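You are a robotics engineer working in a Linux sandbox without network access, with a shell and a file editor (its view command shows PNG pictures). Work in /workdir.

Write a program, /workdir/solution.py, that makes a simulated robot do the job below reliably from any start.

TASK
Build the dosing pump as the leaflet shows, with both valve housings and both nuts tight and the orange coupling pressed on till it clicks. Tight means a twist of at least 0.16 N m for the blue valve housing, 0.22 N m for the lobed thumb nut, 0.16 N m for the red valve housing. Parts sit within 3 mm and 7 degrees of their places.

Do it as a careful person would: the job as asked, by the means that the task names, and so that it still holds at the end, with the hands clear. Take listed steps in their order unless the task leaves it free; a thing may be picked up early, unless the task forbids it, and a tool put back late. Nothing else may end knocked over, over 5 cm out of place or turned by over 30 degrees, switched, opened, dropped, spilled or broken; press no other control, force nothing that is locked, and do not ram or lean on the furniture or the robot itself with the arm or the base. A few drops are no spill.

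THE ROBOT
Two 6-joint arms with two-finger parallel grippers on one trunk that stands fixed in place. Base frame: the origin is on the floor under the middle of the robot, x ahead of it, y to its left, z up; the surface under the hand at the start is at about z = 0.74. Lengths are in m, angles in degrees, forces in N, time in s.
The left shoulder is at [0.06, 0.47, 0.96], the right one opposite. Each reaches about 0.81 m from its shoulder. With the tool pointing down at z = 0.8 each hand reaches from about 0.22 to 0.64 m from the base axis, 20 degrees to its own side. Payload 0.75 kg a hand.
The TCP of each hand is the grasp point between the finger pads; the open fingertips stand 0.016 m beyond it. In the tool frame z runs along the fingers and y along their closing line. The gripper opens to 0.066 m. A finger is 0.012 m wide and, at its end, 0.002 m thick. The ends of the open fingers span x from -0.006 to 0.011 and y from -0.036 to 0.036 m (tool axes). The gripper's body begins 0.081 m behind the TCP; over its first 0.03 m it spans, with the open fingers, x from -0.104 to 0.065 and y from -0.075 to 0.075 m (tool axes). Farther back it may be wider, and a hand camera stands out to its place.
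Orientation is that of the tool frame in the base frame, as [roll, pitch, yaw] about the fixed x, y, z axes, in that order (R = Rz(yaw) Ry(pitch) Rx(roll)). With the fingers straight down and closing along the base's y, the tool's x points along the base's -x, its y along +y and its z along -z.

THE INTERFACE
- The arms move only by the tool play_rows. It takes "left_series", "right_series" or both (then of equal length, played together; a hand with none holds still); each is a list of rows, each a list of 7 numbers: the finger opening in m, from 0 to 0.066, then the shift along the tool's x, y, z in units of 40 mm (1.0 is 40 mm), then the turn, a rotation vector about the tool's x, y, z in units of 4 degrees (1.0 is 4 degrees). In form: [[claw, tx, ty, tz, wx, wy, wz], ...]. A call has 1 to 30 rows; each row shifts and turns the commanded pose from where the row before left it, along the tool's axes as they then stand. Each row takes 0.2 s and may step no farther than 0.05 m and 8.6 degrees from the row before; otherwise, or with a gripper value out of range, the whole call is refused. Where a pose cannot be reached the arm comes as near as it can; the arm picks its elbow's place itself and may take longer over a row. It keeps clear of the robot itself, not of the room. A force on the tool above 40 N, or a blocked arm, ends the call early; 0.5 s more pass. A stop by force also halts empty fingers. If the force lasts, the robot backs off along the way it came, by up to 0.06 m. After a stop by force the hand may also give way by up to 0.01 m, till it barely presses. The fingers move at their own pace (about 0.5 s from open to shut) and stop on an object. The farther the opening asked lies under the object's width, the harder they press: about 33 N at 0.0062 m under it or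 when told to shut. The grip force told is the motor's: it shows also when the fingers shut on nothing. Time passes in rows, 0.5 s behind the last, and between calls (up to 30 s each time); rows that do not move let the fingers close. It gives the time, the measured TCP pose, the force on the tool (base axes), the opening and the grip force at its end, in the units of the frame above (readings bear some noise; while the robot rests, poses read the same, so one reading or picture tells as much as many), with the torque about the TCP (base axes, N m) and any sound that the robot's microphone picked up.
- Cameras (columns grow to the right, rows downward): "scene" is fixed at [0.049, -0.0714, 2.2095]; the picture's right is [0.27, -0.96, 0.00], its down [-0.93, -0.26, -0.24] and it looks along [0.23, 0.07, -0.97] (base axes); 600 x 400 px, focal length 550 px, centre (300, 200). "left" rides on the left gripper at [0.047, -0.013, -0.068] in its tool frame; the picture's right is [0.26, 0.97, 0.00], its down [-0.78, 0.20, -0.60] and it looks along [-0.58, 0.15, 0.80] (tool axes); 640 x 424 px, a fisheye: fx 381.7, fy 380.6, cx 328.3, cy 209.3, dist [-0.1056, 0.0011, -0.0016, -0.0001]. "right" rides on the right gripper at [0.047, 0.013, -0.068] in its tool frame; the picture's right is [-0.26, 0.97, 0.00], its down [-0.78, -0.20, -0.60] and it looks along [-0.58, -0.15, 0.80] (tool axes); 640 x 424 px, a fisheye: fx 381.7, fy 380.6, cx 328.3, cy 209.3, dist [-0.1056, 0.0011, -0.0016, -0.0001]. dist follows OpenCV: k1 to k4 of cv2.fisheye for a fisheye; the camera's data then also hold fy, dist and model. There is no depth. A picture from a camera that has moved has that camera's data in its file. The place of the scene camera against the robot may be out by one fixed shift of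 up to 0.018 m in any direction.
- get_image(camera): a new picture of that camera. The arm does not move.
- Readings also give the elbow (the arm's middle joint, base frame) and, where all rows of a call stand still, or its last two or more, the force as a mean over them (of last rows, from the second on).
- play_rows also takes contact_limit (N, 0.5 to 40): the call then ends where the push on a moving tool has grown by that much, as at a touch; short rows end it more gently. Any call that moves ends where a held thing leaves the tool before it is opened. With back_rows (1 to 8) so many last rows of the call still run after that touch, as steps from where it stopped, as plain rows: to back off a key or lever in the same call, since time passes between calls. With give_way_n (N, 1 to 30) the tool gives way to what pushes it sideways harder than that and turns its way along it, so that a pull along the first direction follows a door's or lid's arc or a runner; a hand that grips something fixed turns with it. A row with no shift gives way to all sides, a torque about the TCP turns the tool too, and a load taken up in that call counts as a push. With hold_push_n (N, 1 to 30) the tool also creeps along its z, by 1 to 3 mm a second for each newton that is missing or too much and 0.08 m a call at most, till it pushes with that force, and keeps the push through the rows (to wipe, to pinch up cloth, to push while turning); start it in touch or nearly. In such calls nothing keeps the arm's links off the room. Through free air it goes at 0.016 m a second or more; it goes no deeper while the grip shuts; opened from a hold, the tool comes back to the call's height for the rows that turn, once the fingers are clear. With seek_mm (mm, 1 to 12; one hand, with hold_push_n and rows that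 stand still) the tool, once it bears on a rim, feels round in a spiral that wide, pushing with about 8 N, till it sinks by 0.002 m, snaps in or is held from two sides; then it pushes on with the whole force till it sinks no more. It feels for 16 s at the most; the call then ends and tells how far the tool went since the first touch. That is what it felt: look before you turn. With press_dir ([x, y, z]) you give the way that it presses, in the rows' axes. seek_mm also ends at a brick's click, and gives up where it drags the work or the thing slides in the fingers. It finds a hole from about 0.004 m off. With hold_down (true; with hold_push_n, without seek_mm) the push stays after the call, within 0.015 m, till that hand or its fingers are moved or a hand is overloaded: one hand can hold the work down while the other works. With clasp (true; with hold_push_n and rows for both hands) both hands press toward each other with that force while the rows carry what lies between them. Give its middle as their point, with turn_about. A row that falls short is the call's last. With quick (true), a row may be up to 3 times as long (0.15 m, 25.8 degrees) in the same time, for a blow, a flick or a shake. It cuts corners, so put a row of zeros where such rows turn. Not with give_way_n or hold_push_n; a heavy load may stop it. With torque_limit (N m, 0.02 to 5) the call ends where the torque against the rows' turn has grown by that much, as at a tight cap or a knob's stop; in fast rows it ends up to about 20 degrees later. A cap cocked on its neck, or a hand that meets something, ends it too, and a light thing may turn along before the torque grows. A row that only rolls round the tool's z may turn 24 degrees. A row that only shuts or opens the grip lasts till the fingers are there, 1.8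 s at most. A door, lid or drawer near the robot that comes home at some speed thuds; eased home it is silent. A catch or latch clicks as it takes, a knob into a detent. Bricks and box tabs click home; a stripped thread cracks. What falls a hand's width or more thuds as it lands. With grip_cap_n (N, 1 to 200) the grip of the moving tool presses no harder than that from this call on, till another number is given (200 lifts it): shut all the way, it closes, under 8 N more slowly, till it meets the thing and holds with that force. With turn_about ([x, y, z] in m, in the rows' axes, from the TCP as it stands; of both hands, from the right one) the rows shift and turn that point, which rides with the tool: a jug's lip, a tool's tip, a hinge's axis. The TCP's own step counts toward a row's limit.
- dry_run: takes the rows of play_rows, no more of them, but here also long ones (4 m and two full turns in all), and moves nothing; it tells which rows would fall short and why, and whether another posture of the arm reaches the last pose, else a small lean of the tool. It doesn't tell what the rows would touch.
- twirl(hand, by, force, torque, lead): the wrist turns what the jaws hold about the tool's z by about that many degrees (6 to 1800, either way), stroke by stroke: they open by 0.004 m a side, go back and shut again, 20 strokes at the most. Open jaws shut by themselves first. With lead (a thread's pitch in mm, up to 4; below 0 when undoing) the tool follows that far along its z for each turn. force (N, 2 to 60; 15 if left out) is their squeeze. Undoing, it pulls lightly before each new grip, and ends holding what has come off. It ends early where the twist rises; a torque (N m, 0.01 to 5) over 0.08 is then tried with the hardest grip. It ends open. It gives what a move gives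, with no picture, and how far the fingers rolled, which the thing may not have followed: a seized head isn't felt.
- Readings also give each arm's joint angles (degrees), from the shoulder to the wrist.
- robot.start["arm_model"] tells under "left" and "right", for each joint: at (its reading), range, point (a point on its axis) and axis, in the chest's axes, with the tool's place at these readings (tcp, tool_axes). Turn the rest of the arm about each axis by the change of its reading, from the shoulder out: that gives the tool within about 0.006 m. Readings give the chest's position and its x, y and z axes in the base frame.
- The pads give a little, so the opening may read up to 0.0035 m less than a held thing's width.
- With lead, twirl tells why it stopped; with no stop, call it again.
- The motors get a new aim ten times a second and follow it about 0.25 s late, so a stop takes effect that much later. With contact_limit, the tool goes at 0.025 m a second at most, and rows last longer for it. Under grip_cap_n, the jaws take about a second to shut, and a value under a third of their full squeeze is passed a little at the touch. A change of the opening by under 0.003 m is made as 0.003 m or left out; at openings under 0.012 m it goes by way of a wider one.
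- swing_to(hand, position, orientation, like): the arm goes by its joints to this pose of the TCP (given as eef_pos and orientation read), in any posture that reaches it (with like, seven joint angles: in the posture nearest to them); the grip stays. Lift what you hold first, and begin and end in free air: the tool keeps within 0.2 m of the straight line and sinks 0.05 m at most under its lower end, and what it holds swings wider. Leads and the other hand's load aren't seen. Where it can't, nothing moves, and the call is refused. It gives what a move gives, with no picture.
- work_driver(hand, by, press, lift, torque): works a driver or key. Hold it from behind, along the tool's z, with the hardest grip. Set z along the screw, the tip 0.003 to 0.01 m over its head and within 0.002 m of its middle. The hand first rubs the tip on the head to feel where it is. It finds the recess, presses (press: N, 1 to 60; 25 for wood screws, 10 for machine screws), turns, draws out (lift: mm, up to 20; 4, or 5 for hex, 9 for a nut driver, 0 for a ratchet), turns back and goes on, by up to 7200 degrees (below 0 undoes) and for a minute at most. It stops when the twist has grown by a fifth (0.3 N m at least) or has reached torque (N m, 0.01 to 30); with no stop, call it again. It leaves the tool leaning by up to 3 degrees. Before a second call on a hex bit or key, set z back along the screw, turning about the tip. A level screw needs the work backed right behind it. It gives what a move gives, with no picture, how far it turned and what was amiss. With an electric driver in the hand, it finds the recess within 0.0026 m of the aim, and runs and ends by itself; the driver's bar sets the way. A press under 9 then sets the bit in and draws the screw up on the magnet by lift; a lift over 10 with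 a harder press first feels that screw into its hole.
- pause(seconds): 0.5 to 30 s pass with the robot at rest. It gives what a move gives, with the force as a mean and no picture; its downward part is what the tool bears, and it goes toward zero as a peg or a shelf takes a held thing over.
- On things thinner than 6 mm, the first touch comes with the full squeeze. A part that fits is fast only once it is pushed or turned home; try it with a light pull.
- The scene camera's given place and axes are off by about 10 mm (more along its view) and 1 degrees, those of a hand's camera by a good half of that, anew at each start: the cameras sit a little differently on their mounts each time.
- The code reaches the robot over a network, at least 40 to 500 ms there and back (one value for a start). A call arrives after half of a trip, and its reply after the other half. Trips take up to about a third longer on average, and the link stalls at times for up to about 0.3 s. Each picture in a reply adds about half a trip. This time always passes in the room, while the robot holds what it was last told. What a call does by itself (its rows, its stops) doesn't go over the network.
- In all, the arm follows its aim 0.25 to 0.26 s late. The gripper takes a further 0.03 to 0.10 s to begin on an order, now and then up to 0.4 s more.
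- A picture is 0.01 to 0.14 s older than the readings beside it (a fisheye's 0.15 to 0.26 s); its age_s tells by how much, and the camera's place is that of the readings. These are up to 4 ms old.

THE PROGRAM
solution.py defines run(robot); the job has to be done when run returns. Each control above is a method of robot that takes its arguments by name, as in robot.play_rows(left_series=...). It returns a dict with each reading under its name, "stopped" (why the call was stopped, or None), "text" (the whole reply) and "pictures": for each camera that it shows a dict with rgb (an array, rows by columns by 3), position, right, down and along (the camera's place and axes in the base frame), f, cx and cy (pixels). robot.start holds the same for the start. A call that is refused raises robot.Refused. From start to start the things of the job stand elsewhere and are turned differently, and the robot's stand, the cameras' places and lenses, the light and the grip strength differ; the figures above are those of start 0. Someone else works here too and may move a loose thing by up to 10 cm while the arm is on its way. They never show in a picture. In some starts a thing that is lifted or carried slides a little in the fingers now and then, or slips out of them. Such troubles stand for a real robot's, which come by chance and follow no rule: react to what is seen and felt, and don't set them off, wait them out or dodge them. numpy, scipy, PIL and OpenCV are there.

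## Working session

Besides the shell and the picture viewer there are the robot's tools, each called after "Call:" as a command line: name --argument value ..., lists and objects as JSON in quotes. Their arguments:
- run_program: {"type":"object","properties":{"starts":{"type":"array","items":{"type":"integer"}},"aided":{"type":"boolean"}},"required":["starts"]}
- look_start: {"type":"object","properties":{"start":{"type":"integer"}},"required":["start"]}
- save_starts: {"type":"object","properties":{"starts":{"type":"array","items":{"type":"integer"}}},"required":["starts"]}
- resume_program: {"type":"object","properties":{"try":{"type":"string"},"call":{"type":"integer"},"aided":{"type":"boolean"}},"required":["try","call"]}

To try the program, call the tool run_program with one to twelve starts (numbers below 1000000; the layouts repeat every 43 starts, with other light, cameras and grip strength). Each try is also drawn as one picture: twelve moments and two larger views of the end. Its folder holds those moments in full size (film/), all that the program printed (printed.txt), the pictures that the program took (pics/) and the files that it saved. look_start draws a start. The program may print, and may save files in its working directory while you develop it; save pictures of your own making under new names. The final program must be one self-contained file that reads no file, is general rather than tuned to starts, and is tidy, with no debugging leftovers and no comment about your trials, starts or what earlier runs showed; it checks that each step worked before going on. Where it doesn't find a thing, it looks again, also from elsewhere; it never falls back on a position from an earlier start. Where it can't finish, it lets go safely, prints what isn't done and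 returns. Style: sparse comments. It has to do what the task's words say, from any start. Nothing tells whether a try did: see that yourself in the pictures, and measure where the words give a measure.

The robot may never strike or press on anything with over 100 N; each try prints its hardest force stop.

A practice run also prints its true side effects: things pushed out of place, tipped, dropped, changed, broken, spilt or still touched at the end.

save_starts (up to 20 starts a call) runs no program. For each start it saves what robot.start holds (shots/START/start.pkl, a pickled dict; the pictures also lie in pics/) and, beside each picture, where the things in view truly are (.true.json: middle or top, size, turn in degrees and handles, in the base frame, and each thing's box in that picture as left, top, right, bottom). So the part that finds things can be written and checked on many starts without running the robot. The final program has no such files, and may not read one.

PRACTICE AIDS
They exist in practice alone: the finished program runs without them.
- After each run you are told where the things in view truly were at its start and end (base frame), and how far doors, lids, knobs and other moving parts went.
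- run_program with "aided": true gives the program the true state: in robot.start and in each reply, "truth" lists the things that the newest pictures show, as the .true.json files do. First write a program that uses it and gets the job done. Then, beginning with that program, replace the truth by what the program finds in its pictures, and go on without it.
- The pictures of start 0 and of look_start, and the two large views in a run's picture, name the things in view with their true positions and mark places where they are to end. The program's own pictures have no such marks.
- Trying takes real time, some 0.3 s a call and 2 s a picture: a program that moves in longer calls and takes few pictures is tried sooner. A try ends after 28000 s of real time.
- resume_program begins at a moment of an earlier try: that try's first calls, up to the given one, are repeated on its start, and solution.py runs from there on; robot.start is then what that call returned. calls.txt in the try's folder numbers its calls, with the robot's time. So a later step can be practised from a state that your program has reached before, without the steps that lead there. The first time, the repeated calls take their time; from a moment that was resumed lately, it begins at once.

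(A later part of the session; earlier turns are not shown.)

```bash
cd /workdir; cat src/e_find.py src/f_room.py
```

```text
# ---------------------------------------------------------------- finding things

# kind: how many there are, their colour
STOCK = {'cage': (2, 'teal'), 'coupling': (1, 'orange'), 'sleeve': (1, 'yellow'), 'spacer': (2, 'yellow'),
         'nut': (2, 'dark'), 'seal': (1, 'blue'), 'blue': (1, 'blue'), 'red': (1, 'red'), 'base': (1, 'pale'),
         'yoke': (1, 'pale'), 'gland': (1, 'pale'), 'piston': (1, 'pale'), 'barrel': (1, 'pale'),
         'seat': (2, 'pale'), 'ball': (2, 'pale')}
NAMES = {kind: kind + ' housing' * (kind in ('blue', 'red')) for kind in STOCK}
LANDMARKS = ('cage', 'coupling', 'sleeve', 'spacer', 'nut', 'seal', 'gland', 'seat')
FLAT = np.array([15, 15, 0.01, 1e-4, 1e-4, 0.3])


def standing(p, yaw=0.0):
    return frame((p[0], p[1], TABLE), rot_z(yaw))


def lying(kind, p, yaw):
    shape, axes = SHAPES[kind], rot_z(yaw) @ rot_y(np.pi / 2)
    return frame(np.array([p[0], p[1], TABLE + shape.radius]) - axes[:, 2] * shape.prisms[0].z1 / 2, axes)


class Patch:
    """How well a thing's silhouette agrees with the colours of one picture."""

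    def __init__(self, view, body):
        self.share = self.score = self.weight = self.clear = self.own = 0.0
        uv = view.project(apply(body.pose, body.shape.corners))
        if not view.within(view.project(body.middle), -30):
            return
        band = int(np.clip(4 / view.scale(body.middle), 3, 12))
        origin = np.int32(uv.min(0)) - band - 2
        size = np.int32(uv.max(0)) + band + 3 - origin
        shape = np.zeros(size[::-1], np.uint8)
        prisms = body.shape.prisms[:1] if body.kind in ('red', 'base') else body.shape.prisms
        for prism in prisms:
            view.paint(shape, apply(body.pose, prism.corners), origin, bent=len(prism.poly) == 4)
        if body.kind == 'seal':
            holes = [np.zeros_like(shape) for _ in range(2)]
            for hole, z in zip(holes, (1, body.shape.height - 1)):
                view.paint(hole, apply(body.pose, body.shape.marks[0] * [1, 1, 0] + z * UP), origin)
            shape &= 1 - (holes[0] & holes[1])
        around = cv2.dilate(shape, cv2.getStructuringElement(cv2.MORPH_ELLIPSE, (2 * band + 1,) * 2)) > shape
        open_, own, mat = (crop(m, origin, size) for m in
                           (~view.hidden, view.colour[STOCK[body.kind][1]], view.colour['mat']))
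        inside, around = (shape > 0) & open_, around & open_
        if inside.sum() < 15 or around.sum() < 15:
            return
        self.share, self.clear, self.own = inside.sum() / shape.sum(), mat[around].mean(), own[inside].mean()
        self.score = (self.own + 1 - mat[inside].mean()) / 2 - own[around].mean() - 0.3 * (1 - self.clear)
        self.weight = self.share ** 2 / view.scale(body.middle) if self.share > 0.4 else 0.0


def crop(mask, origin, size):
    out = np.zeros(size[::-1], bool)
    low, high = np.maximum(origin, 0), np.minimum(origin + size, mask.shape[::-1])
    if (high > low).all():
        out[low[1] - origin[1]:high[1] - origin[1], low[0] - origin[0]:high[0] - origin[0]] = \
            mask[low[1]:high[1], low[0]:high[0]]
    return out


def agreement(views, body):
    """The silhouette's score over the pictures, minding most those in which nothing is in the way."""
    patches = [Patch(view, body) for view in views]
    weight = np.array([p.weight * (0.15 + p.clear) for p in patches])
    return weight @ [p.score for p in patches] / (weight.sum() + 0.05)


def climb(views, body, steps):
    """Slides and turns the thing on the bench to where its silhouette agrees best."""
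    views = sorted(views, key=lambda view: -Patch(view, body).weight)[:5]
    moves = [np.eye(6)[0], np.eye(6)[1]]
    if body.kind in ('base', 'yoke', 'red'):
        moves.append(np.eye(6)[5] / body.shape.radius)
    best = agreement(views, body)
    for step in steps:
        for _ in range(8):
            before = best
            for move in moves:
                for sign in (1, -1):
                    middle = frame(body.middle)
                    trial = Body(body.kind, nudged(middle, sign * step * move) @ inv(middle) @ body.pose)
                    score = agreement(views, trial)
                    if score > best:
                        best, body.pose = score, trial.pose
                        break
            if best == before:
                break
    return best


def guesses(view, kind):
    """Places where a patch of the picture might be a thing of this kind, with their scores."""
    shape = SHAPES[kind]
    mask = cv2.morphologyEx(np.uint8(view.colour[STOCK[kind][1]] & ~view.hidden), cv2.MORPH_CLOSE, np.ones((3, 3)))
    out = []
    for contour in cv2.findContours(mask, cv2.RETR_LIST, cv2.CHAIN_APPROX_NONE)[0]:
        moments = cv2.moments(contour)
        if moments['m00'] < 25 or cv2.contourArea(contour, True) > 0:
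            continue
        z = TABLE + {'base': 20, 'red': 21, 'piston': 40}.get(kind, shape.height / 2)
        p = view.ground(np.array([moments['m10'], moments['m01']]) / moments['m00'], z)
        area = moments['m00'] * view.scale(p) ** 2 / shape.area
        if not (120 < p[0] < 850 and abs(p[1]) < 750 and 0.3 < area < 3):
            continue
        rim = view.ground(contour[:, 0], z)[:, :2]
        if kind in ('base', 'yoke'):
            centre, sides, angle = cv2.minAreaRect(np.float32(rim))
            yaw = wrap(2 * (angle * DEG + (sides[0] > sides[1]) * np.pi / 2)) / 2
            poses = [standing(centre, yaw)]
        elif kind == 'red':
            poses = [standing(p)] + [lying(kind, p, yaw * DEG) for yaw in range(0, 180, 15)]
        elif kind == 'piston':
            foot = view.ground(contour[:, 0], TABLE)
            near = foot[length(foot - view.eye).argmin()]
            poses = [standing(near + shape.radius * unit((near - view.eye) * [1, 1, 0]))]
        else:
            poses = [standing(p)]
        body = max((Body(kind, pose) for pose in poses), key=lambda b: Patch(view, b).score)
        patch = Patch(view, body)
        if patch.score > 0.15 and patch.clear > 0.3:
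            out.append((patch, body))
    return out


def apart(a, b):
    """Whether two things on the bench leave each other room."""
    for one, other in ((a, b), (b, a)):
        prism = one.shape.prisms[0]
        p = apply(inv(one.pose), other.middle)
        if lean(one.pose) < 0.5 and (prism.normal @ p[:2] - prism.offset).max() < 8:
            return False
    return length((a.middle - b.middle)[:2]) > 20


def search(views, kinds, known=()):
    """The things of these kinds that the pictures show, best first."""
    found = []
    for kind in kinds:
        tried = []
        for patch, body in sorted((g for view in views for g in guesses(view, kind)), key=lambda g: -g[0].score):
            if len(tried) > 12 or any(length(body.middle - p) < 6 for p in tried):
                continue
            tried.append(body.middle)
            if all(apart(body, other) for other in known) and agreement(views, body) > 0.1:
                climb(views, body, (8, 3, 1) if kind in ('base', 'yoke', 'piston') else (2, 1))
                tried.append(body.middle)
                found.append((agreement(views, body), body))
    chosen = []
    for score, body in sorted(found, key=lambda f: -f[0]):
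        body.score = score
        others = list(known) + chosen
        if (score > 0.3 and sum(b.kind == body.kind for b in others) < STOCK[body.kind][0]
                and all(apart(body, other) for other in others)):
            chosen.append(body)
    return chosen


# ---------------------------------------------------------------- calibration

def landmarks(views):
    """Things seen in several pictures, each with its edges there; needs no calibration."""
    groups = []
    seen = [(patch.score, view, body) for view in views for kind in LANDMARKS for patch, body in guesses(view, kind)
            if patch.score > 0.55 and patch.share > 0.9]
    taken = []
    for _, view, body in sorted(seen, key=lambda s: -s[0]):
        if any(view is v and not apart(body, b) for v, b in taken):
            continue
        taken.append((view, body))
        sight = fit([view], body, FLAT)[0]
        for first, sights in groups:
            if first.kind == body.kind and length(first.middle - body.middle) < 35:
                sights.append(sight)
                break
        else:
            groups.append((body, [sight]))
    return [group for group in groups if len(group[1]) > 1]


def adjust(arms, groups, widths):
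    """Finds the arms' errors and the things' places that agree best with the edges seen."""
    views = list({id(s.view): s.view for _, sights in groups for s in sights}.values())
    for width in widths:
        size = 18 * len(arms) + 6 * len(groups) + 6 * len(views)
        prior = np.r_[np.tile(ARM_DOUBT, len(arms)), np.tile(FLAT * [9, 9, 1, 1, 1, 1], len(groups)),
                      np.tile(spread(0.25, 0.06), len(views))] ** -2
        H, b = np.diag(prior), np.zeros(size)
        b[:18 * len(arms)] = -np.concatenate([arm.error for arm in arms]) * prior[:18 * len(arms)]
        slopes = [view.arm.camera_slopes(view) for view in views]
        for k, (body, sights) in enumerate(groups):
            for sight in sights:
                sight.reweigh(body.pose, width)
                dH, db = sight.equations(body.pose)
                v, a = views.index(sight.view), arms.index(sight.view.arm)
                lever = -np.eye(6)
                lever[:3, 3:] = cross(np.eye(3), sight.view.eye - body.pose[:3, 3]).T
                J = np.hstack([lever @ slopes[v], np.eye(6), lever])
                at = np.r_[18 * a + np.arange(18), 18 * len(arms) + 6 * k + np.arange(6),
                           size - 6 * len(views) + 6 * v + np.arange(6)]
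                trust = 2 / np.sqrt(len(sight.P) / 8 + 1)
                H[np.ix_(at, at)] += trust * J.T @ dH @ J
                b[at] += trust * J.T @ db
        x = np.linalg.solve(H, b)
        for a, arm in enumerate(arms):
            arm.error = arm.error + x[18 * a:18 * a + 18]
        for k, (body, _) in enumerate(groups):
            body.pose = nudged(body.pose, x[18 * len(arms) + 6 * k:][:6])
        for view in views:
            view.locate()


# ---------------------------------------------------------------- room for the hand

CELL, CORNER, CELLS = 2.0, np.array([60.0, -780.0]), (430, 780)
PLATFORM = np.array([176.0, 0, 832.0])
MARGINS = (1, 3, 5, 8, 12, 18)


def block(xs, ys, zs, step=6.0):
    grid = np.meshgrid(*[np.linspace(a, b, int((b - a) / step) + 2) for a, b in (xs, ys, zs)])
    P = np.stack(grid, -1).reshape(-1, 3)
    return P[((P == P.min(0)) | (P == P.max(0))).any(1)]


HAND_POINTS = np.vstack([block((-37, 30), (-75, 75), (-111, -81)), block((-104, -37), (-20, 20), (-111, -86)),
                         block((30, 65), (-25, 25), (-105, -70)), block((-42, 42), (-45, 45), (-220, -111), 9)])
FINGER_POINTS = np.vstack([(piece[:4] + (piece[4:8] - piece[:4]) * t).T @ [(1 - a) * (1 - b), (1 - a) * b, a * (1 - b), a * b]
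                           for piece in (FINGER[0], FINGER[1][[0, 1, 2, 3, 8, 9, 10, 11]], FINGER[1][8:])
                           for t in np.linspace(0, 1, 13)
                           for a in np.linspace(0, 1, 7) for b in np.linspace(0, 1, 3)])


def hand_points(opening):
    return np.vstack([HAND_POINTS, on_finger(FINGER_POINTS, 1, opening), on_finger(FINGER_POINTS, -1, opening)])


def cell(P):
    i = ((P[..., :2] - CORNER) / CELL + 0.5).astype(int)
    return np.clip(i[..., 0], 0, CELLS[0] - 1), np.clip(i[..., 1], 0, CELLS[1] - 1)


def disc(radius):
    return cv2.getStructuringElement(cv2.MORPH_ELLIPSE, (2 * int(round(radius / CELL)) + 1,) * 2)


def stamp(heights, body):
    for prism in body.shape.prisms:
        P = apply(body.pose, prism.corners)
        mask = np.zeros(CELLS, np.uint8)
        cv2.fillConvexPoly(mask, cv2.convexHull(np.int32((P[:, :2] - CORNER)[:, ::-1] / CELL * 8)), 1, shift=3)
        heights[mask > 0] = np.maximum(heights[mask > 0], P[:, 2].max())


def bare_mat(views):
    P = np.dstack([*(np.mgrid[:CELLS[0], :CELLS[1]] * CELL + CORNER[:, None, None]), np.full(CELLS, TABLE)])
    seen, bare = np.zeros(CELLS), np.zeros(CELLS)
    for view in views:
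        uv = view.project(P)
        clear = view.within(uv) & ~view.pick(view.hidden, uv)
        seen += clear
        bare += clear & view.pick(view.colour['mat'], uv)
    return (bare > 0) & (bare >= 0.2 * seen)


def clutter(mat, bodies):
    """Heights for what covers the mat besides the parts: low for small things, a steep wall for large ones."""
    parts = np.zeros(CELLS, np.float32)
    for body in bodies:
        stamp(parts, body)
    on_bench = np.maximum.accumulate(cv2.morphologyEx(np.uint8(mat), cv2.MORPH_OPEN, disc(8)), 0) > 0
    covered = np.uint8(on_bench & ~mat & (cv2.dilate(parts, disc(8)) == 0))
    wall = cv2.distanceTransform(cv2.morphologyEx(covered, cv2.MORPH_OPEN, disc(30)), cv2.DIST_L2, 5) * CELL
    ground = np.float32(TABLE + np.minimum(4 * wall, 260) + 6 * cv2.morphologyEx(covered, cv2.MORPH_OPEN, disc(4)))
    ground[:cell(PLATFORM)[0]] = PLATFORM[2]
    return ground


class Room:
    """A height map of all that stands on the bench, widened by each of the margins."""

    def __init__(self, ground, bodies):
        heights = ground.copy()
        for body in bodies:
            stamp(heights, body)
        self.maps = [cv2.dilate(heights, disc(margin)) for margin in MARGINS]

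    def clearance(self, T, points):
        """The widest margin that the hand keeps; close to the fingertips less is asked for underneath."""
        P = apply(T, points)
        at, leeway = cell(P), 0.25 * (16 - points[:, 2])
        kept = 0
        for margin, heights in zip(MARGINS, self.maps):
            if (P[:, 2] - heights[at] < np.minimum(margin, leeway)).any():
                break
            kept = margin
        return kept

    def passable(self, arm, path, points):
        for a, b in zip(path, path[1:]):
            for q in np.linspace(a, b, int(abs(b - a).max() / (1.5 * DEG)) + 2):
                P = apply(arm.true_at(q), points)
                if (P[:, 2] < self.maps[-2][cell(P)] + 14).any():
                    return False
        return True

    def rising(self, arm, T, points):
        """Joint readings straight above T, step by step, as long as they can be reached."""
        out = []
        for h in range(20, 260, 20):
            q = arm.solve(shifted(T, h * UP))
            if q is None:
                break
            out.append(q)
        return out

    def route(self, arm, goal, points):
        """Joint readings that lead up, across and down onto the goal."""
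        end = arm.solve(goal)
        if end is None:
            raise Trouble('a place is out of reach')
        up, down = ([q] + self.rising(arm, T, points) for q, T in ((arm.joints, arm.pose), (end, goal)))
        home, choices = arm.home(), []
        for i in range(len(up)):
            for j in range(len(down)):
                if self.passable(arm, [up[i]] * 2, points) and self.passable(arm, [down[j]] * 2, points):
                    choices.append((i, j))
        for pull in (0, 0.25, 0.5, 1):
            for i, j in sorted(choices, key=lambda c: sum(c) + 0.1 * abs(c[0] - c[1]))[::2]:
                drawn = [q + pull * (home - q) * [0, 1, 1, 0, 0, 0] for q in (up[i], down[j])] if pull else []
                path = up[1:i + 1][::-2][::-1] + drawn + down[j:0:-2] + [end]
                if self.passable(arm, [up[i], *drawn, down[j]], points):
                    if arm.allows(path):
                        return path
                    break
        raise Trouble('no free way for the hand')
```

```bash
cd /workdir; cat src/g_plan.py src/h_job.py
```

```text
# ---------------------------------------------------------------- planning

SCREWED = ('blue', 'red', 'nut')
TILTS = np.array([0, 8, 15, 22, 29, 36, 43]) * DEG
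AZIMUTHS = np.arange(-180, 180, 12) * DEG
SEAL_WALL = 19.9
# kind: width where it is gripped, height of the pads above its foot, squeeze in N
GRIPS = {'seat': (24.4, 13.5, 25), 'ball': (16, 9, 12), 'cage': (24.2, 15, 16), 'blue': (41.5, 33, 25),
         'red': (41.5, 33, 25), 'seal': (5.3, 0, 15), 'barrel': (43, 58, 18), 'piston': (11.7, 102, 30),
         'gland': (23.6, 25, 25), 'yoke': (42.4, 0, 30), 'spacer': (20.2, 0, 22), 'nut': (32, 18, 25),
         'sleeve': (22, 12, 20), 'coupling': (22, 11, 33)}


def is_lying(body):
    return lean(body.pose) > 1


def pad(body):
    """The middle of the grip in the tool's axes; for what is screwed it lies on the wrist's axis."""
    if body.kind == 'seal':
        return np.array([7.0, 0, 14])
    return np.array([0.5 if body.kind in SCREWED and not is_lying(body) else 4.0, 0, 12])


def grasp_pose(body, azimuth, tilt, aside=0.0):
    axes, height = pointing(azimuth, tilt), GRIPS[body.kind][1]
    p = apply(body.pose, height * UP) + aside * axes[:, 1]
    tip = max((axes @ (pad(body) - corner))[2] for corner in ((10, 0, 16), (-1, 0, 16)))
    p[2] = max(p[2] - 3 * is_lying(body), TABLE + 2 + tip)
    return frame(p - axes @ pad(body), axes)


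def grasps(body):
    """Ways to take the thing, in groups that hold it alike."""
    if body.kind == 'yoke' or is_lying(body):
        along = heading(body.pose[:, 2 if is_lying(body) else 1])
        tilts = np.r_[TILTS, -TILTS[1:], 50 * DEG, -50 * DEG] if is_lying(body) else np.r_[TILTS, -TILTS[1:4]]
        return [[(along + turn, tilt)] for turn in (0, np.pi) for tilt in tilts]
    if body.kind == 'nut':
        around = heading(body.pose[:, 0]) + np.arange(18, 360, 36) * DEG
        return [[(a, tilt) for a in around] for tilt in TILTS]
    asides = (SEAL_WALL, -SEAL_WALL) if body.kind == 'seal' else (0,)
    return [[(a, tilt, aside) for a in AZIMUTHS] for tilt in TILTS for aside in asides]


def pose_cost(arm, T, room, points, rise):
    """How awkward it is to come down onto T from so far above."""
    low, high = arm.solve(T), arm.solve(shifted(T, rise * UP))
    if low is None or high is None:
        return np.inf
    kept = room.clearance(T, points)
    if kept < 3:
        return np.inf
    both = np.array([low, high]) / DEG
    tight = (np.maximum(45 - both[:, 2].min(), 0) / 12) ** 2 + (np.maximum(28 - both[:, 4].min(), 0) / 9) ** 2
    tight += (np.maximum(both[:, 4].max() - 108, 0) / 9) ** 2 + (np.maximum(abs(both[0, 5]) - 130, 0) / 25) ** 2
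    return 22 / kept + tight + (abs(both[:, 3]).max() / 55) ** 2 + abs(both[0, 5]) / 250


class Move:
    """One arm takes a thing at the tool's pose take and sets it down at the thing's pose goal."""

    def __init__(self, cost, body, arm, way, goal):
        self.cost, self.body, self.arm, self.way, self.goal = cost, body, arm, way, goal


class Site:
    """Where a thing goes: its pose, how far above that it is clear of all, and the turn it gets there."""

    def __init__(self, pose, lift, room, sweep=0):
        self.pose, self.lift, self.room, self.sweep = pose, lift, room, sweep

    def costs(self, arm, kind, grasp, spins):
        """The cost of each way round of setting down a thing that sits in the tool at grasp."""
        points = hand_points(GRIPS[kind][0] + 8)
        goals = [self.pose @ frame(R=rot_z(spin)) for spin in spins]
        costs = np.array([pose_cost(arm, goal @ inv(grasp), self.room, points, self.lift + 22) for goal in goals])
        return goals, np.max([np.roll(costs, k) for k in range(self.sweep + 1)], 0)


def moves(arms, body, room, site, limit=np.inf):
    """The ways to bring a thing to the site in one go, best first."""
    found, points = [], hand_points(min(GRIPS[body.kind][0] + 20, OPEN))
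    spins = (0, np.pi) if body.kind == 'yoke' else AZIMUTHS
    for arm in arms:
        for group in grasps(body):
            costs = [pose_cost(arm, grasp_pose(body, *way), room, points, hover(body)) for way in group]
            way = group[np.argmin(costs)]
            if min(costs) < limit:
                goals, there = site.costs(arm, body.kind, inv(grasp_pose(body, *way)) @ body.pose, spins)
                cost = min(costs) + 1.5 * there.min() + (way[1] / (28 * DEG)) ** 2
                if cost < limit:
                    found.append(Move(cost, body, arm, way, goals[there.argmin()]))
    return sorted(found, key=lambda move: move.cost)


def hover(body):
    """How far above the grasp the fingertips are well clear of the thing."""
    return 45 if is_lying(body) else body.shape.height - max(GRIPS[body.kind][1], 6) + 26


def free_spots(room, body, toward):
    """Open places on the bench that suit both the arm near the thing and the way on toward a point."""
    space = cv2.distanceTransform(np.uint8(room.maps[0] < TABLE + 1), cv2.DIST_L2, 5) * CELL - body.shape.radius
    P = np.mgrid[230:640:8, -420:421:8].reshape(2, -1).T.astype(float)
    P = P[space[cell(P)] > 16]
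    cost = 60 / np.minimum(space[cell(P)], 60) + length(P - toward[:2]) / 400
    for p in (body.middle, toward):
        cost += (np.maximum(length(P - [60, np.copysign(470, p[1])]) - 470, 0) / 70) ** 2
    spots = []
    for p in P[np.argsort(cost)]:
        if all(length(p - other) > 60 for other in spots):
            spots.append(p)
            yield p


def relays(arms, body, room, site):
    """Moves to an open place from which the thing can be taken on, each with the cost of both legs."""
    for _, p in zip(range(4), free_spots(room, body, site.pose[:3, 3])):
        for yaw in np.arange(0, 180, 45 if body.kind == 'yoke' else 180) * DEG:
            for second in moves(arms, Body(body.kind, standing(p, yaw)), room, site)[:1]:
                for first in moves(arms, body, room, Site(standing(p, yaw), 0, room))[:1]:
                    first.cost = 5 + first.cost / 2 + second.cost
                    yield first


def turnable(arm, body, tilt, room, azimuths):
    points = hand_points(GRIPS[body.kind][0] + 9)
    return np.array([pose_cost(arm, grasp_pose(body, a, tilt), room, points, hover(body)) < 12 for a in azimuths])


def first_stroke(arm, body, room):
    """How far the hand can turn the thing on from the grip it has."""
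    free = turnable(arm, body, arm.tilt, room, arm.azimuth - np.arange(5, 200, 5) * DEG)
    return max(np.cumprod(free).sum(), 6) * 5 * DEG


def best_stroke(arms, body, room):
    """The arm, tilt, first azimuth and angle that turn the thing farthest in one grip."""
    found = []
    for arm in arms:
        around = heading(body.middle - arm.shoulder) + np.arange(120, -121, -5) * DEG
        for tilt in TILTS:
            runs, count = ndimage.label(turnable(arm, body, tilt, room, around))
            for run in (around[runs == k + 1] for k in range(count)):
                worth = min(len(run), 30 + len(run) / 4) / (1 + (tilt / (22 * DEG)) ** 2)
                found.append((worth, arm, tilt, run[0], run[0] - run[-1]))
    found = [f for f in found if f[4] > 15 * DEG]
    if not found:
        raise Trouble(f'no room to turn the {NAMES[body.kind]}')
    return max(found, key=lambda f: f[0])[1:]
# ---------------------------------------------------------------- the job

def note(*a):
    pass


def snap(*a):
    pass


# In the leaflet's order. kind: its places along the base, and the height of its foot when it is set in,
# where the close fit begins, and where it clears all that is below.
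PORTS, RODS = (PORT_Y, -PORT_Y), (ROD_Y, -ROD_Y)
STEPS = {'seat': (PORTS, 33, PORT_TOP, PORT_TOP), 'ball': (PORTS, 51, 49.5, 54), 'cage': (PORTS, 49.3, 53.5, 65),
         'blue': ((PORT_Y,), 35, PORT_TOP, 73), 'red': ((-PORT_Y,), 35, PORT_TOP, 73),
         'seal': ((0,), 41.5, BOSS_TOP, BOSS_TOP), 'barrel': ((0,), 34.5, BOSS_TOP, BOSS_TOP),
         'piston': ((0,), BOSS_TOP, 109, 109), 'gland': ((0,), 101.5, 173, 173), 'yoke': ((0,), 117, ROD_TOP, 173),
         'spacer': (RODS, 127, ROD_TOP, ROD_TOP), 'nut': (RODS, 146.3, ROD_TOP, ROD_TOP),
         'sleeve': ((0,), 135.5, 173, 173), 'coupling': ((0,), 166, 173, 173)}
NEAR_TIGHT, TIGHT = 0.22, 0.5


def grips(arm, body):
    width = GRIPS[body.kind][0]
    return arm.opening > max(width - 8, 0.4 * width)


class Job:
    def __init__(self, robot):
        self.robot = robot
        self.arms = [Arm(robot, name) for name in ('left', 'right')]
        self.loose, self.fitted, self.base = [], [], None
        self.ground = np.full(CELLS, TABLE, np.float32)

    @property
    def bodies(self):
        return self.loose + self.fitted + [self.base]

    def room(self, *without):
        return Room(self.ground, [b for b in self.bodies if b not in without])

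    def survey(self):
        views = []
        for arm in self.arms:
            arm.drive([arm.home()])
        for arm in self.arms:
            for T in arm.survey_poses():
                arm.drive([arm.solve(T)], rest=3)
                views.append(arm.look())
            arm.drive([arm.home()])
        adjust(self.arms, landmarks(views), (40, 20, 10, 6, 4, 2, 1.5))
        for arm in self.arms:
            arm.calibrated = True
        for reaches in ((6, 4), (3, 2)):
            for view in views:
                view.settle()
            found = search(views, list(STOCK))
            for reach in reaches:
                groups = [(b, [Sight.of(v, b, reach, found) for v in views if v.within(v.project(b.middle), -60)])
                          for b in found if b.kind not in ('red', 'ball', 'nut')]
                adjust(self.arms, [(b, [s for s in sights if len(s.P) > 8]) for b, sights in groups], (reach, reach / 2))
        self.mat = bare_mat(views)
        self.ground = clutter(self.mat, found)
        self.base = next(b for b in found if b.kind == 'base')
        self.loose = [b for b in found if b is not self.base]
        for body in self.loose:
            self.refine(views, body)

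    def refine(self, views, body):
        """Fits a thing on the bench to its edges; tells how well they agree."""
        views = sorted(views, key=lambda view: -Patch(view, body).weight)[:4]

        def support(pose):
            return np.mean([Sight.of(v, Body(body.kind, pose), 2.5, self.around(body)).support(pose) for v in views])

        if body.kind == 'nut':
            body.pose = max((body.pose @ frame(R=rot_z(a * DEG)) for a in range(0, 72, 6)), key=support)
        if is_lying(body):
            def barb(pose):
                p = apply(pose, np.linspace(54, 66, 7)[:, None] * UP)
                return np.mean([1 - v.pick(v.colour['mat'], v.project(p)).mean() for v in views])
            other = lying(body.kind, apply(body.pose, 25 * UP), heading(-body.pose[:, 2]))
            body.pose = max((body.pose, other), key=barb)
        doubt = FLAT * [0.4, 0.4, 1, 1, 1, 1 if body.kind in ('nut', 'yoke', 'red') else 1e-3]
        fit(views, body, doubt, self.around(body), (8, 4, 2.5))
        return support(body.pose)

    def around(self, body):
        return [b for b in self.bodies if b is not body]

    def go(self, arm, T):
        """Travels to the tool pose T through free air."""
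        for other in self.arms:
            if other is not arm and abs(other.joints - other.home()).max() > 5 * DEG:
                self.travel(other, other.true_at(other.home()))
        self.travel(arm, T)

    def travel(self, arm, T):
        points = hand_points(arm.opening)
        if arm.held:
            points = np.vstack([points, apply(arm.grasp, arm.held.shape.corners)])
        if not arm.drive(self.room(arm.held).route(arm, T, points), rest=1):
            raise Trouble('the arm was stopped on its way')

    def pick(self, move):
        body, arm = move.body, move.arm
        width, _, squeeze = GRIPS[body.kind]
        arm.asked = min(width + 20, OPEN)
        self.go(arm, shifted(grasp_pose(body, *move.way), hover(body) * UP))
        view, was = arm.look(), body.pose
        support = self.refine([view], body)
        score = Patch(view, body).score
        note('  look', body.kind, 'support %.2f' % support, 'patch %.2f' % score, gap(was, body.pose)[:2].round(1))
        if support < 0.15 and score < 0.15:
            snap('gone', view, self.bodies)
            self.loose.remove(body)
            raise Trouble(f'the {NAMES[body.kind]} is no longer there')
        arm.approach(grasp_pose(body, *move.way), pad(body))
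        note('  approach', len(arm.trace), arm.trace[-1]); arm.trace = []
        arm.grip(0, grip_cap_n=squeeze)
        view, was = arm.look(), body.pose
        support = self.refine([view], body)
        arm.held, arm.grasp = body, inv(view.tool) @ body.pose
        note('  shut %.1f' % arm.opening, arm.reply[arm.name + '_gripper_force'], 'support %.2f' % support, gap(was, body.pose)[:2].round(1), apply(arm.grasp, [0, 0, GRIPS[body.kind][1]]).round(1))
        snap('shut', view, self.bodies)
        arm.rise(25)
        self.check_hold(arm)

    def check_hold(self, arm):
        """Finds how the held thing sits in the fingers now."""
        view, body = arm.look(), arm.held
        if not grips(arm, body):
            snap('lost', view, self.bodies)
            arm.held = None
            self.loose.remove(body)
            raise Trouble(f'the {NAMES[body.kind]} slipped out')
        was, found = view.tool @ arm.grasp, []
        hinge = frame(apply(view.tool, pad(body)), rot_z(arm.azimuth))
        for drop, tip, slid in [(0, 0, False)] + [(drop, tip, True) for drop in (0, 3, -3, 6) for tip in (0, -6, 6)]:
            start = nudged(hinge, np.r_[-drop * UP, tip * DEG * hinge[:3, 1]]) @ inv(hinge) @ was
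            probe = Body(body.kind, start)
            doubt = np.array([0.4, 0.3, 3, 0.004, 0.08, 0.004] if slid else [0.2, 0.3, 0.4, 0.003, 0.01, 0.003])
            sight = fit([view], probe, doubt, self.around(body), (7, 4, 2.5), hinge)[0]
            found.append((sight.support(probe.pose) + 0.15 * (not slid), probe.pose))
            if found[0][0] > 0.75:
                break
        support, body.pose = max(found, key=lambda f: f[0])
        d = gap(arm.grasp, inv(view.tool) @ body.pose)
        note('  hold %.1f' % arm.opening, 'support %.2f -> %.2f' % (found[0][0] - 0.15, support - 0.15 * (support == found[0][0])), d[:3].round(1), (d[3:] / DEG).round(1))
        arm.grasp = inv(view.tool) @ body.pose
        return view

    def let_go(self, arm, pose):
        body, arm.held = arm.held, None
        body.pose = pose
        arm.grip(GRIPS[body.kind][0] + 9)
        return body

    def set_down(self, arm, goal):
        self.go(arm, shifted(goal, 25 * UP) @ inv(arm.grasp))
        self.check_hold(arm)
        arm.approach(shifted(goal, UP) @ inv(arm.grasp), arm.grasp[:3, 3], 2.5); arm.trace = []
        arm.press(1, rows=2)
        pose = arm.pose @ arm.grasp
        note('  touch', where(self, arm, goal))
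        body = self.let_go(arm, standing(pose[:3, 3], heading(pose[:, 0])))
        arm.rise(hover(body))
        view = arm.look()
        note('  set down support %.2f' % self.refine([view], body))
        snap('relay', view, self.bodies)

    def fetch(self, kind, places):
        """Picks up a thing of this kind, handing it across the bench if need be; tells the move and its place."""
        _, home, _, clear = STEPS[kind]
        for _ in range(4):
            room = self.room()
            sites = [Site(self.spot(y, home), clear - home, room, 4 * (kind in SCREWED)) for y in places]
            stock = [b for b in self.loose if b.kind == kind]
            if not stock:
                raise Trouble(f'no {NAMES[kind]} is to be seen')
            direct = [[None if is_lying(b) else next(iter(moves(self.arms, b, self.room(b), site, 40)), None)
                       for site in sites] for b in stock]
            cost = np.array([[min(move.cost, 25) if move else 25 for move in row] for row in direct])
            i, j = min(zip(*linear_sum_assignment(cost)), key=lambda pair: cost[pair])
            body, move = stock[i], direct[i][j]
            choices = [move] if move else []
            if cost[i, j] > 14:
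                choices += relays(self.arms, body, self.room(body), sites[j])
            if not choices:
                raise Trouble(f'no way to bring the {NAMES[kind]} to its place')
            m = best = min(choices, key=lambda m: m.cost)
            note('MOVE' if best is move else 'RELAY', kind, m.arm.name, 'cost %.1f' % m.cost, np.array(m.way) / DEG, 'at', m.body.middle.round(), 'to', m.goal[:3, 3].round())
            self.pick(best)
            if best is move:
                return move, places[j]
            self.set_down(best.arm, best.goal)
        raise Trouble(f'the {NAMES[kind]} could not be handed across')

    def insert(self, arm, goal):
        """Lowers the held thing into its place; tells how it sits on the base."""
        kind = arm.held.kind
        _, home, entry, clear = STEPS[kind]
        place, top = inv(self.base.pose) @ goal, clear + 16
        self.go(arm, shifted(goal, (top - home) * UP) @ inv(arm.grasp))
        for attempt in range(4):
            view = self.check_hold(arm)
            self.locate(view)
            snap(kind, view, self.bodies)
            goal = self.base.pose @ place
            for z in sorted({clear, entry}, reverse=True):
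                if z < top:
                    ok = arm.approach(shifted(goal, (z - home + 2) * UP) @ inv(arm.grasp), arm.grasp[:3, 3], 0.8)
                    note('  approach', ok, len(arm.trace), where(self, arm, goal)); arm.trace = []
            if kind in ('ball', 'seal') or self.lower(arm, goal, entry - home):
                return place
            arm.rise(max(entry + 12 - self.level(arm), 12) if kind in SCREWED else 12)
            top = self.level(arm) + 4
        raise Trouble(f'the {NAMES[kind]} does not go in')

    def level(self, arm):
        return (arm.pose @ arm.grasp)[2, 3] - self.base.pose[2, 3]

    def lower(self, arm, goal, depth):
        """Pushes lightly down, and feels for the way in where the thing bears on a rim."""
        def off():
            return gap(goal, arm.pose @ arm.grasp)

        seeks, tolerance = 0, np.clip(depth / 3, 1.2, 2.5)
        while off()[2] > tolerance:
            before = off()[2]
            arm.press(3, rows=int(np.clip(before / 3 + 2, 4, 14)))
            note('  press', where(self, arm, goal))
            if off()[2] > max(tolerance, before - 3):
                if seeks == 2:
                    return False
                arm.press(4, seek_mm=3)
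                note('  seek', where(self, arm, goal))
                seeks, tolerance = seeks + 1, min(0.6 * depth, 2.8)
            if length(off()[:2]) > (4.5 if off()[2] > depth - 4 else 8):
                return False
            if off()[2] <= tolerance:
                view = self.check_hold(arm)
                snap('in', view, self.bodies)
        return True

    def gauge(self, view, body):
        """How far above its place a fitted thing shows, and how well its edges agree there."""
        found = []
        for rise in (0, 2, -2, 4, 6, 8, 11, 14):
            probe = Body(body.kind, shifted(body.pose, rise * UP))
            sight = fit([view], probe, np.array([0.5, 0.5, 1.5, 0.002, 0.002, 0.1]), self.around(body), (6, 4, 2.5))[0]
            found.append((sight.support(probe.pose) - 0.004 * rise, probe.pose))
        support, pose = max(found, key=lambda f: f[0])
        note('  gauge', body.kind, 'support %.2f' % support, gap(body.pose, pose)[:3].round(1), 'z %.1f' % (pose[2, 3] - self.base.pose[2, 3]))
        return pose[2, 3] - body.pose[2, 3], support

    def stroke(self, arm, body, angle, near, push):
        """Turns the held thing on, in small steps once it is near tight; tells the greatest twist."""
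        start, twist = arm.azimuth, 0.0
        if not near:
            options = dict(hold_push_n=3, press_dir=arm.down()) if push else {}
            done = arm.swing(body.middle, -angle, rest=2, torque_limit=0.25, **options)
            twist = arm.moment[2] if done else max(arm.moment[2], 0.25)
            note('  stroke %.0f' % ((start - arm.azimuth) % (2 * np.pi) / DEG), arm.force, arm.moment, '%.1f' % arm.opening)
        if near or twist > NEAR_TIGHT:
            arm.grip(0, grip_cap_n=200)
            twist = 0.0
            while twist < TIGHT and (start - arm.azimuth + 0.5) % (2 * np.pi) - 0.5 < angle - 3 * DEG:
                arm.swing(body.middle, -5 * DEG, rest=2)
                twist = max(twist, arm.moment[2])
                note('  tighten %.1f' % ((start - arm.azimuth) % (2 * np.pi) / DEG), arm.force, arm.moment, '%.1f' % arm.opening)
        return twist

    def screw(self, arm, body):
        """Turns the thing, which the hand holds on its thread, stroke by stroke until it is tight."""
        width, _, squeeze = GRIPS[body.kind]
        turned_so_far = first_stroke(arm, body, self.room(body))
        twist = self.stroke(arm, body, turned_so_far, False, True)
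        arm.grip(width + 9)
        arm.rise(hover(body))
        arm, tilt, start, angle = best_stroke(self.arms, body, self.room(body))
        note('  strokes', arm.name, tilt / DEG, start / DEG, angle / DEG)
        arm.asked = width + 9
        self.go(arm, shifted(grasp_pose(body, start, tilt), hover(body) * UP))
        while turned_so_far < 4000 * DEG:
            view = arm.look()
            self.locate(view)
            rise, support = self.gauge(view, body)
            if support > 0.5:
                body.pose = shifted(body.pose, np.clip(rise, -2, 2) * UP)
            snap('tw', view, self.bodies)
            arm.approach(grasp_pose(body, start, tilt), pad(body), 1.4); note('  approach', len(arm.trace), arm.trace[-1]); arm.trace = []
            arm.grip(0, grip_cap_n=squeeze)
            if not grips(arm, body):
                self.fitted.remove(body)
                raise Trouble(f'the {NAMES[body.kind]} has come off')
            twist = self.stroke(arm, body, angle, twist > NEAR_TIGHT, turned_so_far < 400 * DEG)
            turned_so_far += angle
            arm.grip(width + 9)
            if twist >= TIGHT:
                note('  tight after %.0f' % (turned_so_far / DEG))
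                return arm
            arm.swing(body.middle, (start - arm.azimuth + 0.3) % (2 * np.pi) - 0.3)
        raise Trouble(f'the {NAMES[body.kind]} does not get tight')

    def click(self, arm):
        for force in (12, 20, 30):
            arm.press(force, rows=8)
            note('  click', force, where(self, arm, self.spot(0, 161)))
            if 'click' in arm.reply['text']:
                return True

    def install(self, kind, places):
        move, y = self.fetch(kind, places)
        arm = move.arm
        place = self.insert(arm, move.goal)
        body = arm.held
        self.loose.remove(body)
        self.fitted.append(body)
        if kind == 'coupling':
            self.click(arm)
        if kind in SCREWED:
            arm.held, body.pose = None, self.base.pose @ place
            arm = self.screw(arm, body)
        else:
            self.let_go(arm, self.base.pose @ place)
        arm.rise(hover(body))
        view = arm.look()
        self.locate(view)
        self.gauge(view, body)
        snap('done', view, self.bodies)
        return y

    def move_base(self, pose):
        for body in self.fitted:
            body.pose = pose @ inv(self.base.pose) @ body.pose
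        self.base.pose = pose

    def locate(self, view):
        """Follows the base, which may slide; tells how well its edges agree."""
        last = standing(self.base.pose[:3, 3], heading(self.base.pose[:, 0]))
        others, best = self.around(self.base), (-1, None)
        for x, y, yaw in [(0, 0, 0)] + [(x, y, yaw) for x in (0, -7, 7) for y in (0, -7, 7) for yaw in (0, -4, 4)]:
            probe = Body('base', nudged(last, np.array([x, y, 0, 0, 0, yaw * DEG])))
            sight = fit([view], probe, np.array([4, 4, 0.5, 0.002, 0.002, 0.04]), others, (12, 6, 3, 2))[0]
            best = max(best, (sight.support(probe.pose), probe.pose), key=lambda b: b[0])
            if best[0] > 0.55:
                break
        note('  base support %.2f n %d' % (best[0], len(sight.P)), gap(self.base.pose, best[1])[:3].round(1), 'yaw %.1f' % (heading(best[1][:, 0]) / DEG))
        self.move_base(best[1])
        return best[0]

    def spot(self, y, z):
        return self.base.pose @ frame((0, y, z))
```

```bash
cd /workdir; cat dev/wrap.py dev/exp6.py dev/m.py dev/build.sh dev/lg.sh dev/offline.py dev/fake.py dev/t_find.py dev/mont.py; ls runs | tail -20; ls runs/030_start0 | head -30
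```

```text
import pickle,os,json,time
np.set_printoptions(precision=2,suppress=True,linewidth=200)
LOG=open('log.txt','w')
class Proxy:
    def __init__(s,r,n=0): s.r=r; s.n=n; s.start=r.start; s.Refused=r.Refused; s.t=0; s.truth=None
    def __getattr__(s,k):
        f=getattr(s.r,k)
        def g(**kw):
            s.n+=1; out=f(**kw); s.t=out.get('t',s.t); s.truth=out.get('truth',s.truth)
            if k!='dry_run':
                odd=[l[:230] for l in out['text'].split('\n') if l and not l.startswith(('left_','right_','t:','chest','truth','left joints','right joints','stops so far')) and k!='get_image']
                if odd: note('    >>',k,{a:b for a,b in kw.items() if 'series' not in a},' | '.join(odd))
            return out
        return g
PX=None
def note(*a): print(f'{PX.n:4d}',*a,file=LOG,flush=True)
def checkpoint(job,name):
    job.robot=None
    for a in job.arms: a.robot=None; a.reply={k:v for k,v in a.reply.items() if k!='pictures'}
    st=lambda b:(b.kind,b.pose)
    pickle.dump(dict(n=PX.n,job={k:v for k,v in job.__dict__.items() if k not in('arms','loose','fitted','base')},loose=[st(b) for b in job.loose],fitted=[st(b) for b in job.fitted],base=st(job.base),
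        arms=[{**a.__dict__,'held':job.loose.index(a.held) if a.held else None} for a in job.arms]),open(f'ck_{name}.pkl','wb'))
    job.robot=PX
    for a in job.arms: a.robot=PX
    note('CHECKPOINT',name,'t',PX.t)
def restore(robot,path):
    global PX
    d=pickle.load(open(path,'rb')); PX=Proxy(robot,d['n']); job=Job.__new__(Job); job.__dict__.update(d['job']); job.robot=PX
    job.loose=[Body(*b) for b in d['loose']]; job.fitted=[Body(*b) for b in d['fitted']]; job.base=Body(*d['base']); job.arms=[]
    for s in d['arms']:
        a=Arm.__new__(Arm); a.__dict__.update(s); a.robot=PX; a.held=None if s['held'] is None else job.loose[s['held']]; job.arms.append(a)
    return job
def fresh(robot):
    global PX
    PX=Proxy(robot); return Job(PX)
def where(job,arm,goal):
    g=gap(goal,arm.pose@arm.grasp); return f'off {g[:3].round(1)} tilt {(g[3:]/DEG).round(1)} F {arm.force} t {PX.t}'
def draw(view,bodies):
    im=view.rgb.copy()
    for b in bodies:
        P,_=b.shape.outline(apply(inv(b.pose),view.eye),5*view.scale(b.middle)); P=apply(b.pose,P); P=P[view.shows(P,[x for x in bodies if x is not b])]
        for u in view.project(P): cv2.circle(im,tuple(np.int32(np.round(u))),0,(255,0,255),-1)
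    return im
def snap(name,view,bodies): cv2.imwrite(f'o_{PX.n:04d}_{name}.jpg',draw(view,bodies)[::-1,::-1,::-1],[cv2.IMWRITE_JPEG_QUALITY,92])
def cheat(job,kind):
    arm=job.arms[0]
    for a in job.arms:
        if a.held is None: a.rise(60)
    views=[]
    for a in job.arms:
        job.travel(a,a.true_at(a.home()))
    for a in job.arms:
        for T in list(a.survey_poses())[1:8]:
            a.drive([a.solve(shifted(T,20*UP)) if a.solve(shifted(T,20*UP)) is not None else a.solve(T)],rest=3); views.append(a.look())
        a.drive([a.home()])
    new=search(views,[kind],job.bodies); note('refound',[(b.kind,b.middle.round()) for b in new])
    for b in new: job.loose.append(b); job.refine(views,b)
def build(job,kinds):
    for kind in kinds:
        places=[y for y in STEPS[kind][0] if not any(b.kind==kind and abs((inv(job.base.pose)@b.pose)[1,3]-y)<10 for b in job.fitted)]
        fails=0
        while places:
            try: places.remove(job.install(kind,places))
            except Trouble as e:
                note('TROUBLE',e); print(kind,e); fails+=1
                if fails>2 or 'no longer' not in str(e) or any(a.held for a in job.arms): return
                cheat(job,kind)
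        truth(job); checkpoint(job,kind)
LONG={'valve seat':'seat','valve ball':'ball','ball cage':'cage','brass spacer':'spacer','barrel seal':'seal','pump barrel':'barrel','pump piston':'piston','rod gland':'gland','pump yoke':'yoke','stroke sleeve':'sleeve','blue valve housing':'blue','red valve housing':'red','lobed thumb nut':'nut','rod coupling':'coupling','pump block':'base'}
def truth(job):
    if PX.truth:
        b=job.base.pose[:3,3]
        note('  TRUTH',*[f"{LONG.get(t['name'],t['name'])} {(np.array(t['centre'][:2])*1000-b[:2]).round()} z{t['foot_top_z'][0]*1000-740:.0f} t{t['tilt']};" for t in PX.truth if abs(t['centre'][0]*1000-b[0])<35 and abs(t['centre'][1]*1000-b[1])<135])
def run(robot):
    job=restore(robot,'/workdir/runs/029_start0/ck_above.pkl'); PX.n=796
    arm=job.arms[0]; arm.note(robot.start); arm.asked=14; arm.lag=np.array([0,-1,0,0,0,0])*DEG; seal=arm.held; arm.held=None
    job.loose.remove(seal); job.fitted.append(seal); seal.pose=job.spot(0,DECK)
    build(job,list(STEPS)[6:])
#!/bin/bash
# usage: build.sh [extra files...]
cd /workdir; cat src/*.py "$@" > /tmp/built.py && python3 -m py_compile /tmp/built.py && cp /tmp/built.py solution.py && cat src/*.py > dev/sol.py
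#!/bin/bash
sed -e 's/.press_dir.: \[[^]]*\]//' -e 's/the commanded pose is now the measured one/REBASED/' -e 's/the \(left\|right\) tool went since the first touch/went/' -e 's/it sank and bears again, or is held from two sides/SANK/' -e 's/stopped in row \([0-9]*\) ([a-z]* hand)/stop\1/' -e 's/play_rows //' /workdir/runs/$1/log.txt | cut -c1-${2:-260}
from fake import *
import json,glob
def job_from(path):
    d=pickle.load(open(path,'rb')); job=Job.__new__(Job); job.__dict__.update(d['job'])
    job.loose=[Body(*b) for b in d['loose']]; job.fitted=[Body(*b) for b in d['fitted']]; job.base=Body(*d['base']); job.arms=[]
    for s in d['arms']:
        a=Arm.__new__(Arm); a.__dict__.update(s); a.held=None if s['held'] is None else job.loose[s['held']]; job.arms.append(a)
    return job
def view_from(job,png,opening):
    pic=json.load(open(png[:-4]+'.json')); pic['rgb']=cv2.imread(png)[...,::-1].copy(); arm=job.arms['right' in png.split('/')[-1]]
    arm.read=camera_frame(pic)@inv(arm.mount); arm.joints=arm.motor_joints(arm.read); arm.opening=opening
    return View(arm,pic)
import sys,pickle,time; sys.path.insert(0,'/workdir/dev')
from sol import *
np.set_printoptions(precision=2,suppress=True,linewidth=200)
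class Fake:
    def __init__(s,start): s.start=start
NAMES={'valve seat':'seat','valve ball':'ball','ball cage':'cage','brass spacer':'spacer','barrel seal':'seal','pump barrel':'barrel','pump piston':'piston','rod gland':'gland','pump yoke':'yoke','stroke sleeve':'sleeve','blue valve housing':'blue','red valve housing':'red','lobed thumb nut':'nut'}
def load(path):
    s,rec=pickle.load(open(path,'rb')); r=Fake(s); arms={n:Arm(r,n) for n in ('left','right')}; views=[]; truth={}
    for n,reply,pic,tr in rec:
        a=arms[n]; a.note(reply)
        if a.mount is None: a.mount=inv(a.read)@camera_frame(pic)
        views.append(View(a,pic))
        for t in tr or []: truth[tuple(t['centre'])]=(NAMES.get(t['name'],t['name']),np.array(t['centre'])*1000,t)
    return list(arms.values()),views,list(truth.values())
def draw(view,bodies,up=1,box=None,hid=False):
    im=view.rgb.copy()
    if hid: im[view.hidden]=im[view.hidden]//2+np.uint8([60,0,60])
    o=np.zeros(2)
    if box is not None: im=im[box[1]:box[3],box[0]:box[2]]; o=np.array(box[:2])
    im=cv2.resize(im,None,fx=up,fy=up,interpolation=cv2.INTER_CUBIC)
    for b in bodies:
        P,_=b.shape.outline(apply(inv(b.pose),view.eye),3*view.scale(b.middle)); P=apply(b.pose,P); P=P[view.shows(P,[x for x in bodies if x is not b])]
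        for u in (view.project(P)-o+0.5)*up-0.5: cv2.circle(im,tuple(np.int32(np.round(u))),1 if up>1 else 0,(255,0,255),-1)
    return im
def save(ims,cols,path='/tmp/a.png',flip=True,scale=1):
    h=max(i.shape[0] for i in ims); w=max(i.shape[1] for i in ims); W=np.zeros((h*((len(ims)+cols-1)//cols),w*cols,3),np.uint8)
    for k,i in enumerate(ims): W[k//cols*h:k//cols*h+i.shape[0],k%cols*w:k%cols*w+i.shape[1]]=i[::-1,::-1] if flip else i
    cv2.imwrite(path,cv2.resize(W,None,fx=scale,fy=scale,interpolation=cv2.INTER_AREA)[...,::-1])
from fake import *
def cal(arms,views):
    groups=landmarks(views)
    adjust(arms,groups,(40,20,10,6,4,2,1.5))
    for a in arms: a.calibrated=True
    for v in views: v.settle()
    for reaches in ((6,4),(3,2)):
        found=search(views,list(STOCK))
        for reach in reaches:
            groups=[(b,[s for s in (Sight.of(v,b,reach,found) for v in views if v.within(v.project(b.middle),-60)) if len(s.P)>8]) for b in found if b.kind not in('red','ball','nut')]
            adjust(arms,groups,(reach,reach/2))
        for v in views: v.settle()
    return found,groups
if __name__=='__main__':
  for st in map(int,sys.argv[1:]):
    t0=time.time(); arms,views,truth=load(f'/workdir/runs/007_start{st}/survey.pkl')
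    found,groups=cal(arms,views)
    M=[(b,min(truth,key=lambda t:length((t[1]-b.middle)[:2])+100*(t[0]!=b.kind))) for b in found]; M=[(b,t) for b,t in M if t[0]==b.kind and length((t[1]-b.middle)[:2])<25]
    A=np.vstack([[[1,0,-t[1][1]],[0,1,t[1][0]-400]] for b,t in M]); d=np.concatenate([(b.middle-t[1])[:2] for b,t in M]); x=np.linalg.lstsq(A,d,rcond=None)[0]; r=length((d-A@x).reshape(-1,2))
    B=[b for b in found if b.kind=='base']
    print(st,f'{time.time()-t0:.0f}s n={len(found)} matched {len(M)} shift',x[:2],'res',r.mean().round(1),[(b.kind,e.round(1)) for (b,t),e in zip(M,r) if e>1.5],'base',B and (B[0].pose[:2,3].round(),round(heading(B[0].pose[:,0])/DEG)),'low',[(b.kind,round(b.score,2)) for b in found if b.score<0.5],'missing',[t[0] for t in truth if not any(t is u for _,u in M)])
    pickle.dump(([a.error for a in arms],[(b.kind,b.pose) for b in found]),open(f'/tmp/found{st}.pkl','wb'))
import sys,glob
from PIL import Image, ImageDraw
def mont(files,out,cols=3,scale=1.0,rot=False):
    ims=[Image.open(f).convert('RGB') for f in files]
    if rot: ims=[i.rotate(180) for i in ims]
    ims=[i.resize((int(i.width*scale),int(i.height*scale)),Image.LANCZOS) for i in ims]
    w=max(i.width for i in ims);h=max(i.height for i in ims)
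    W=Image.new('RGB',(w*cols,h*((len(ims)+cols-1)//cols)))
    for k,(m,f) in enumerate(zip(ims,files)):
        ImageDraw.Draw(m).text((3,3),f.split('/')[-1],fill=(255,255,0))
        W.paste(m,(k%cols*w,k//cols*h))
    W.save(out)
if __name__=='__main__':
    mont(sys.argv[4:],'/tmp/a.png',int(sys.argv[1]),float(sys.argv[2]),sys.argv[3]=='r')
012_start0
013_start0
014_start0
015_start0
016_start0
017_start0
018_start0
019_start0
020_start0
021_start0
022_start0
023_start0
024_start0
025_start0
026_start0
026_start44
027_start44
028_start0
029_start0
030_start0
calls.txt
ck_barrel.pkl
ck_gland.pkl
ck_piston.pkl
ck_spacer.pkl
ck_yoke.pkl
film
film.png
log.txt
o_0806_shut.jpg
o_0812_barrel.jpg
o_0817_in.jpg
o_0821_done.jpg
o_0834_shut.jpg
o_0840_piston.jpg
o_0847_in.jpg
o_0851_done.jpg
o_0861_shut.jpg
o_0867_gland.jpg
o_0872_in.jpg
o_0876_done.jpg
o_0887_shut.jpg
o_0892_yoke.jpg
o_0903_in.jpg
o_0907_done.jpg
o_0918_shut.jpg
o_0923_spacer.jpg
o_0931_in.jpg
o_0935_done.jpg
o_0944_shut.jpg
```

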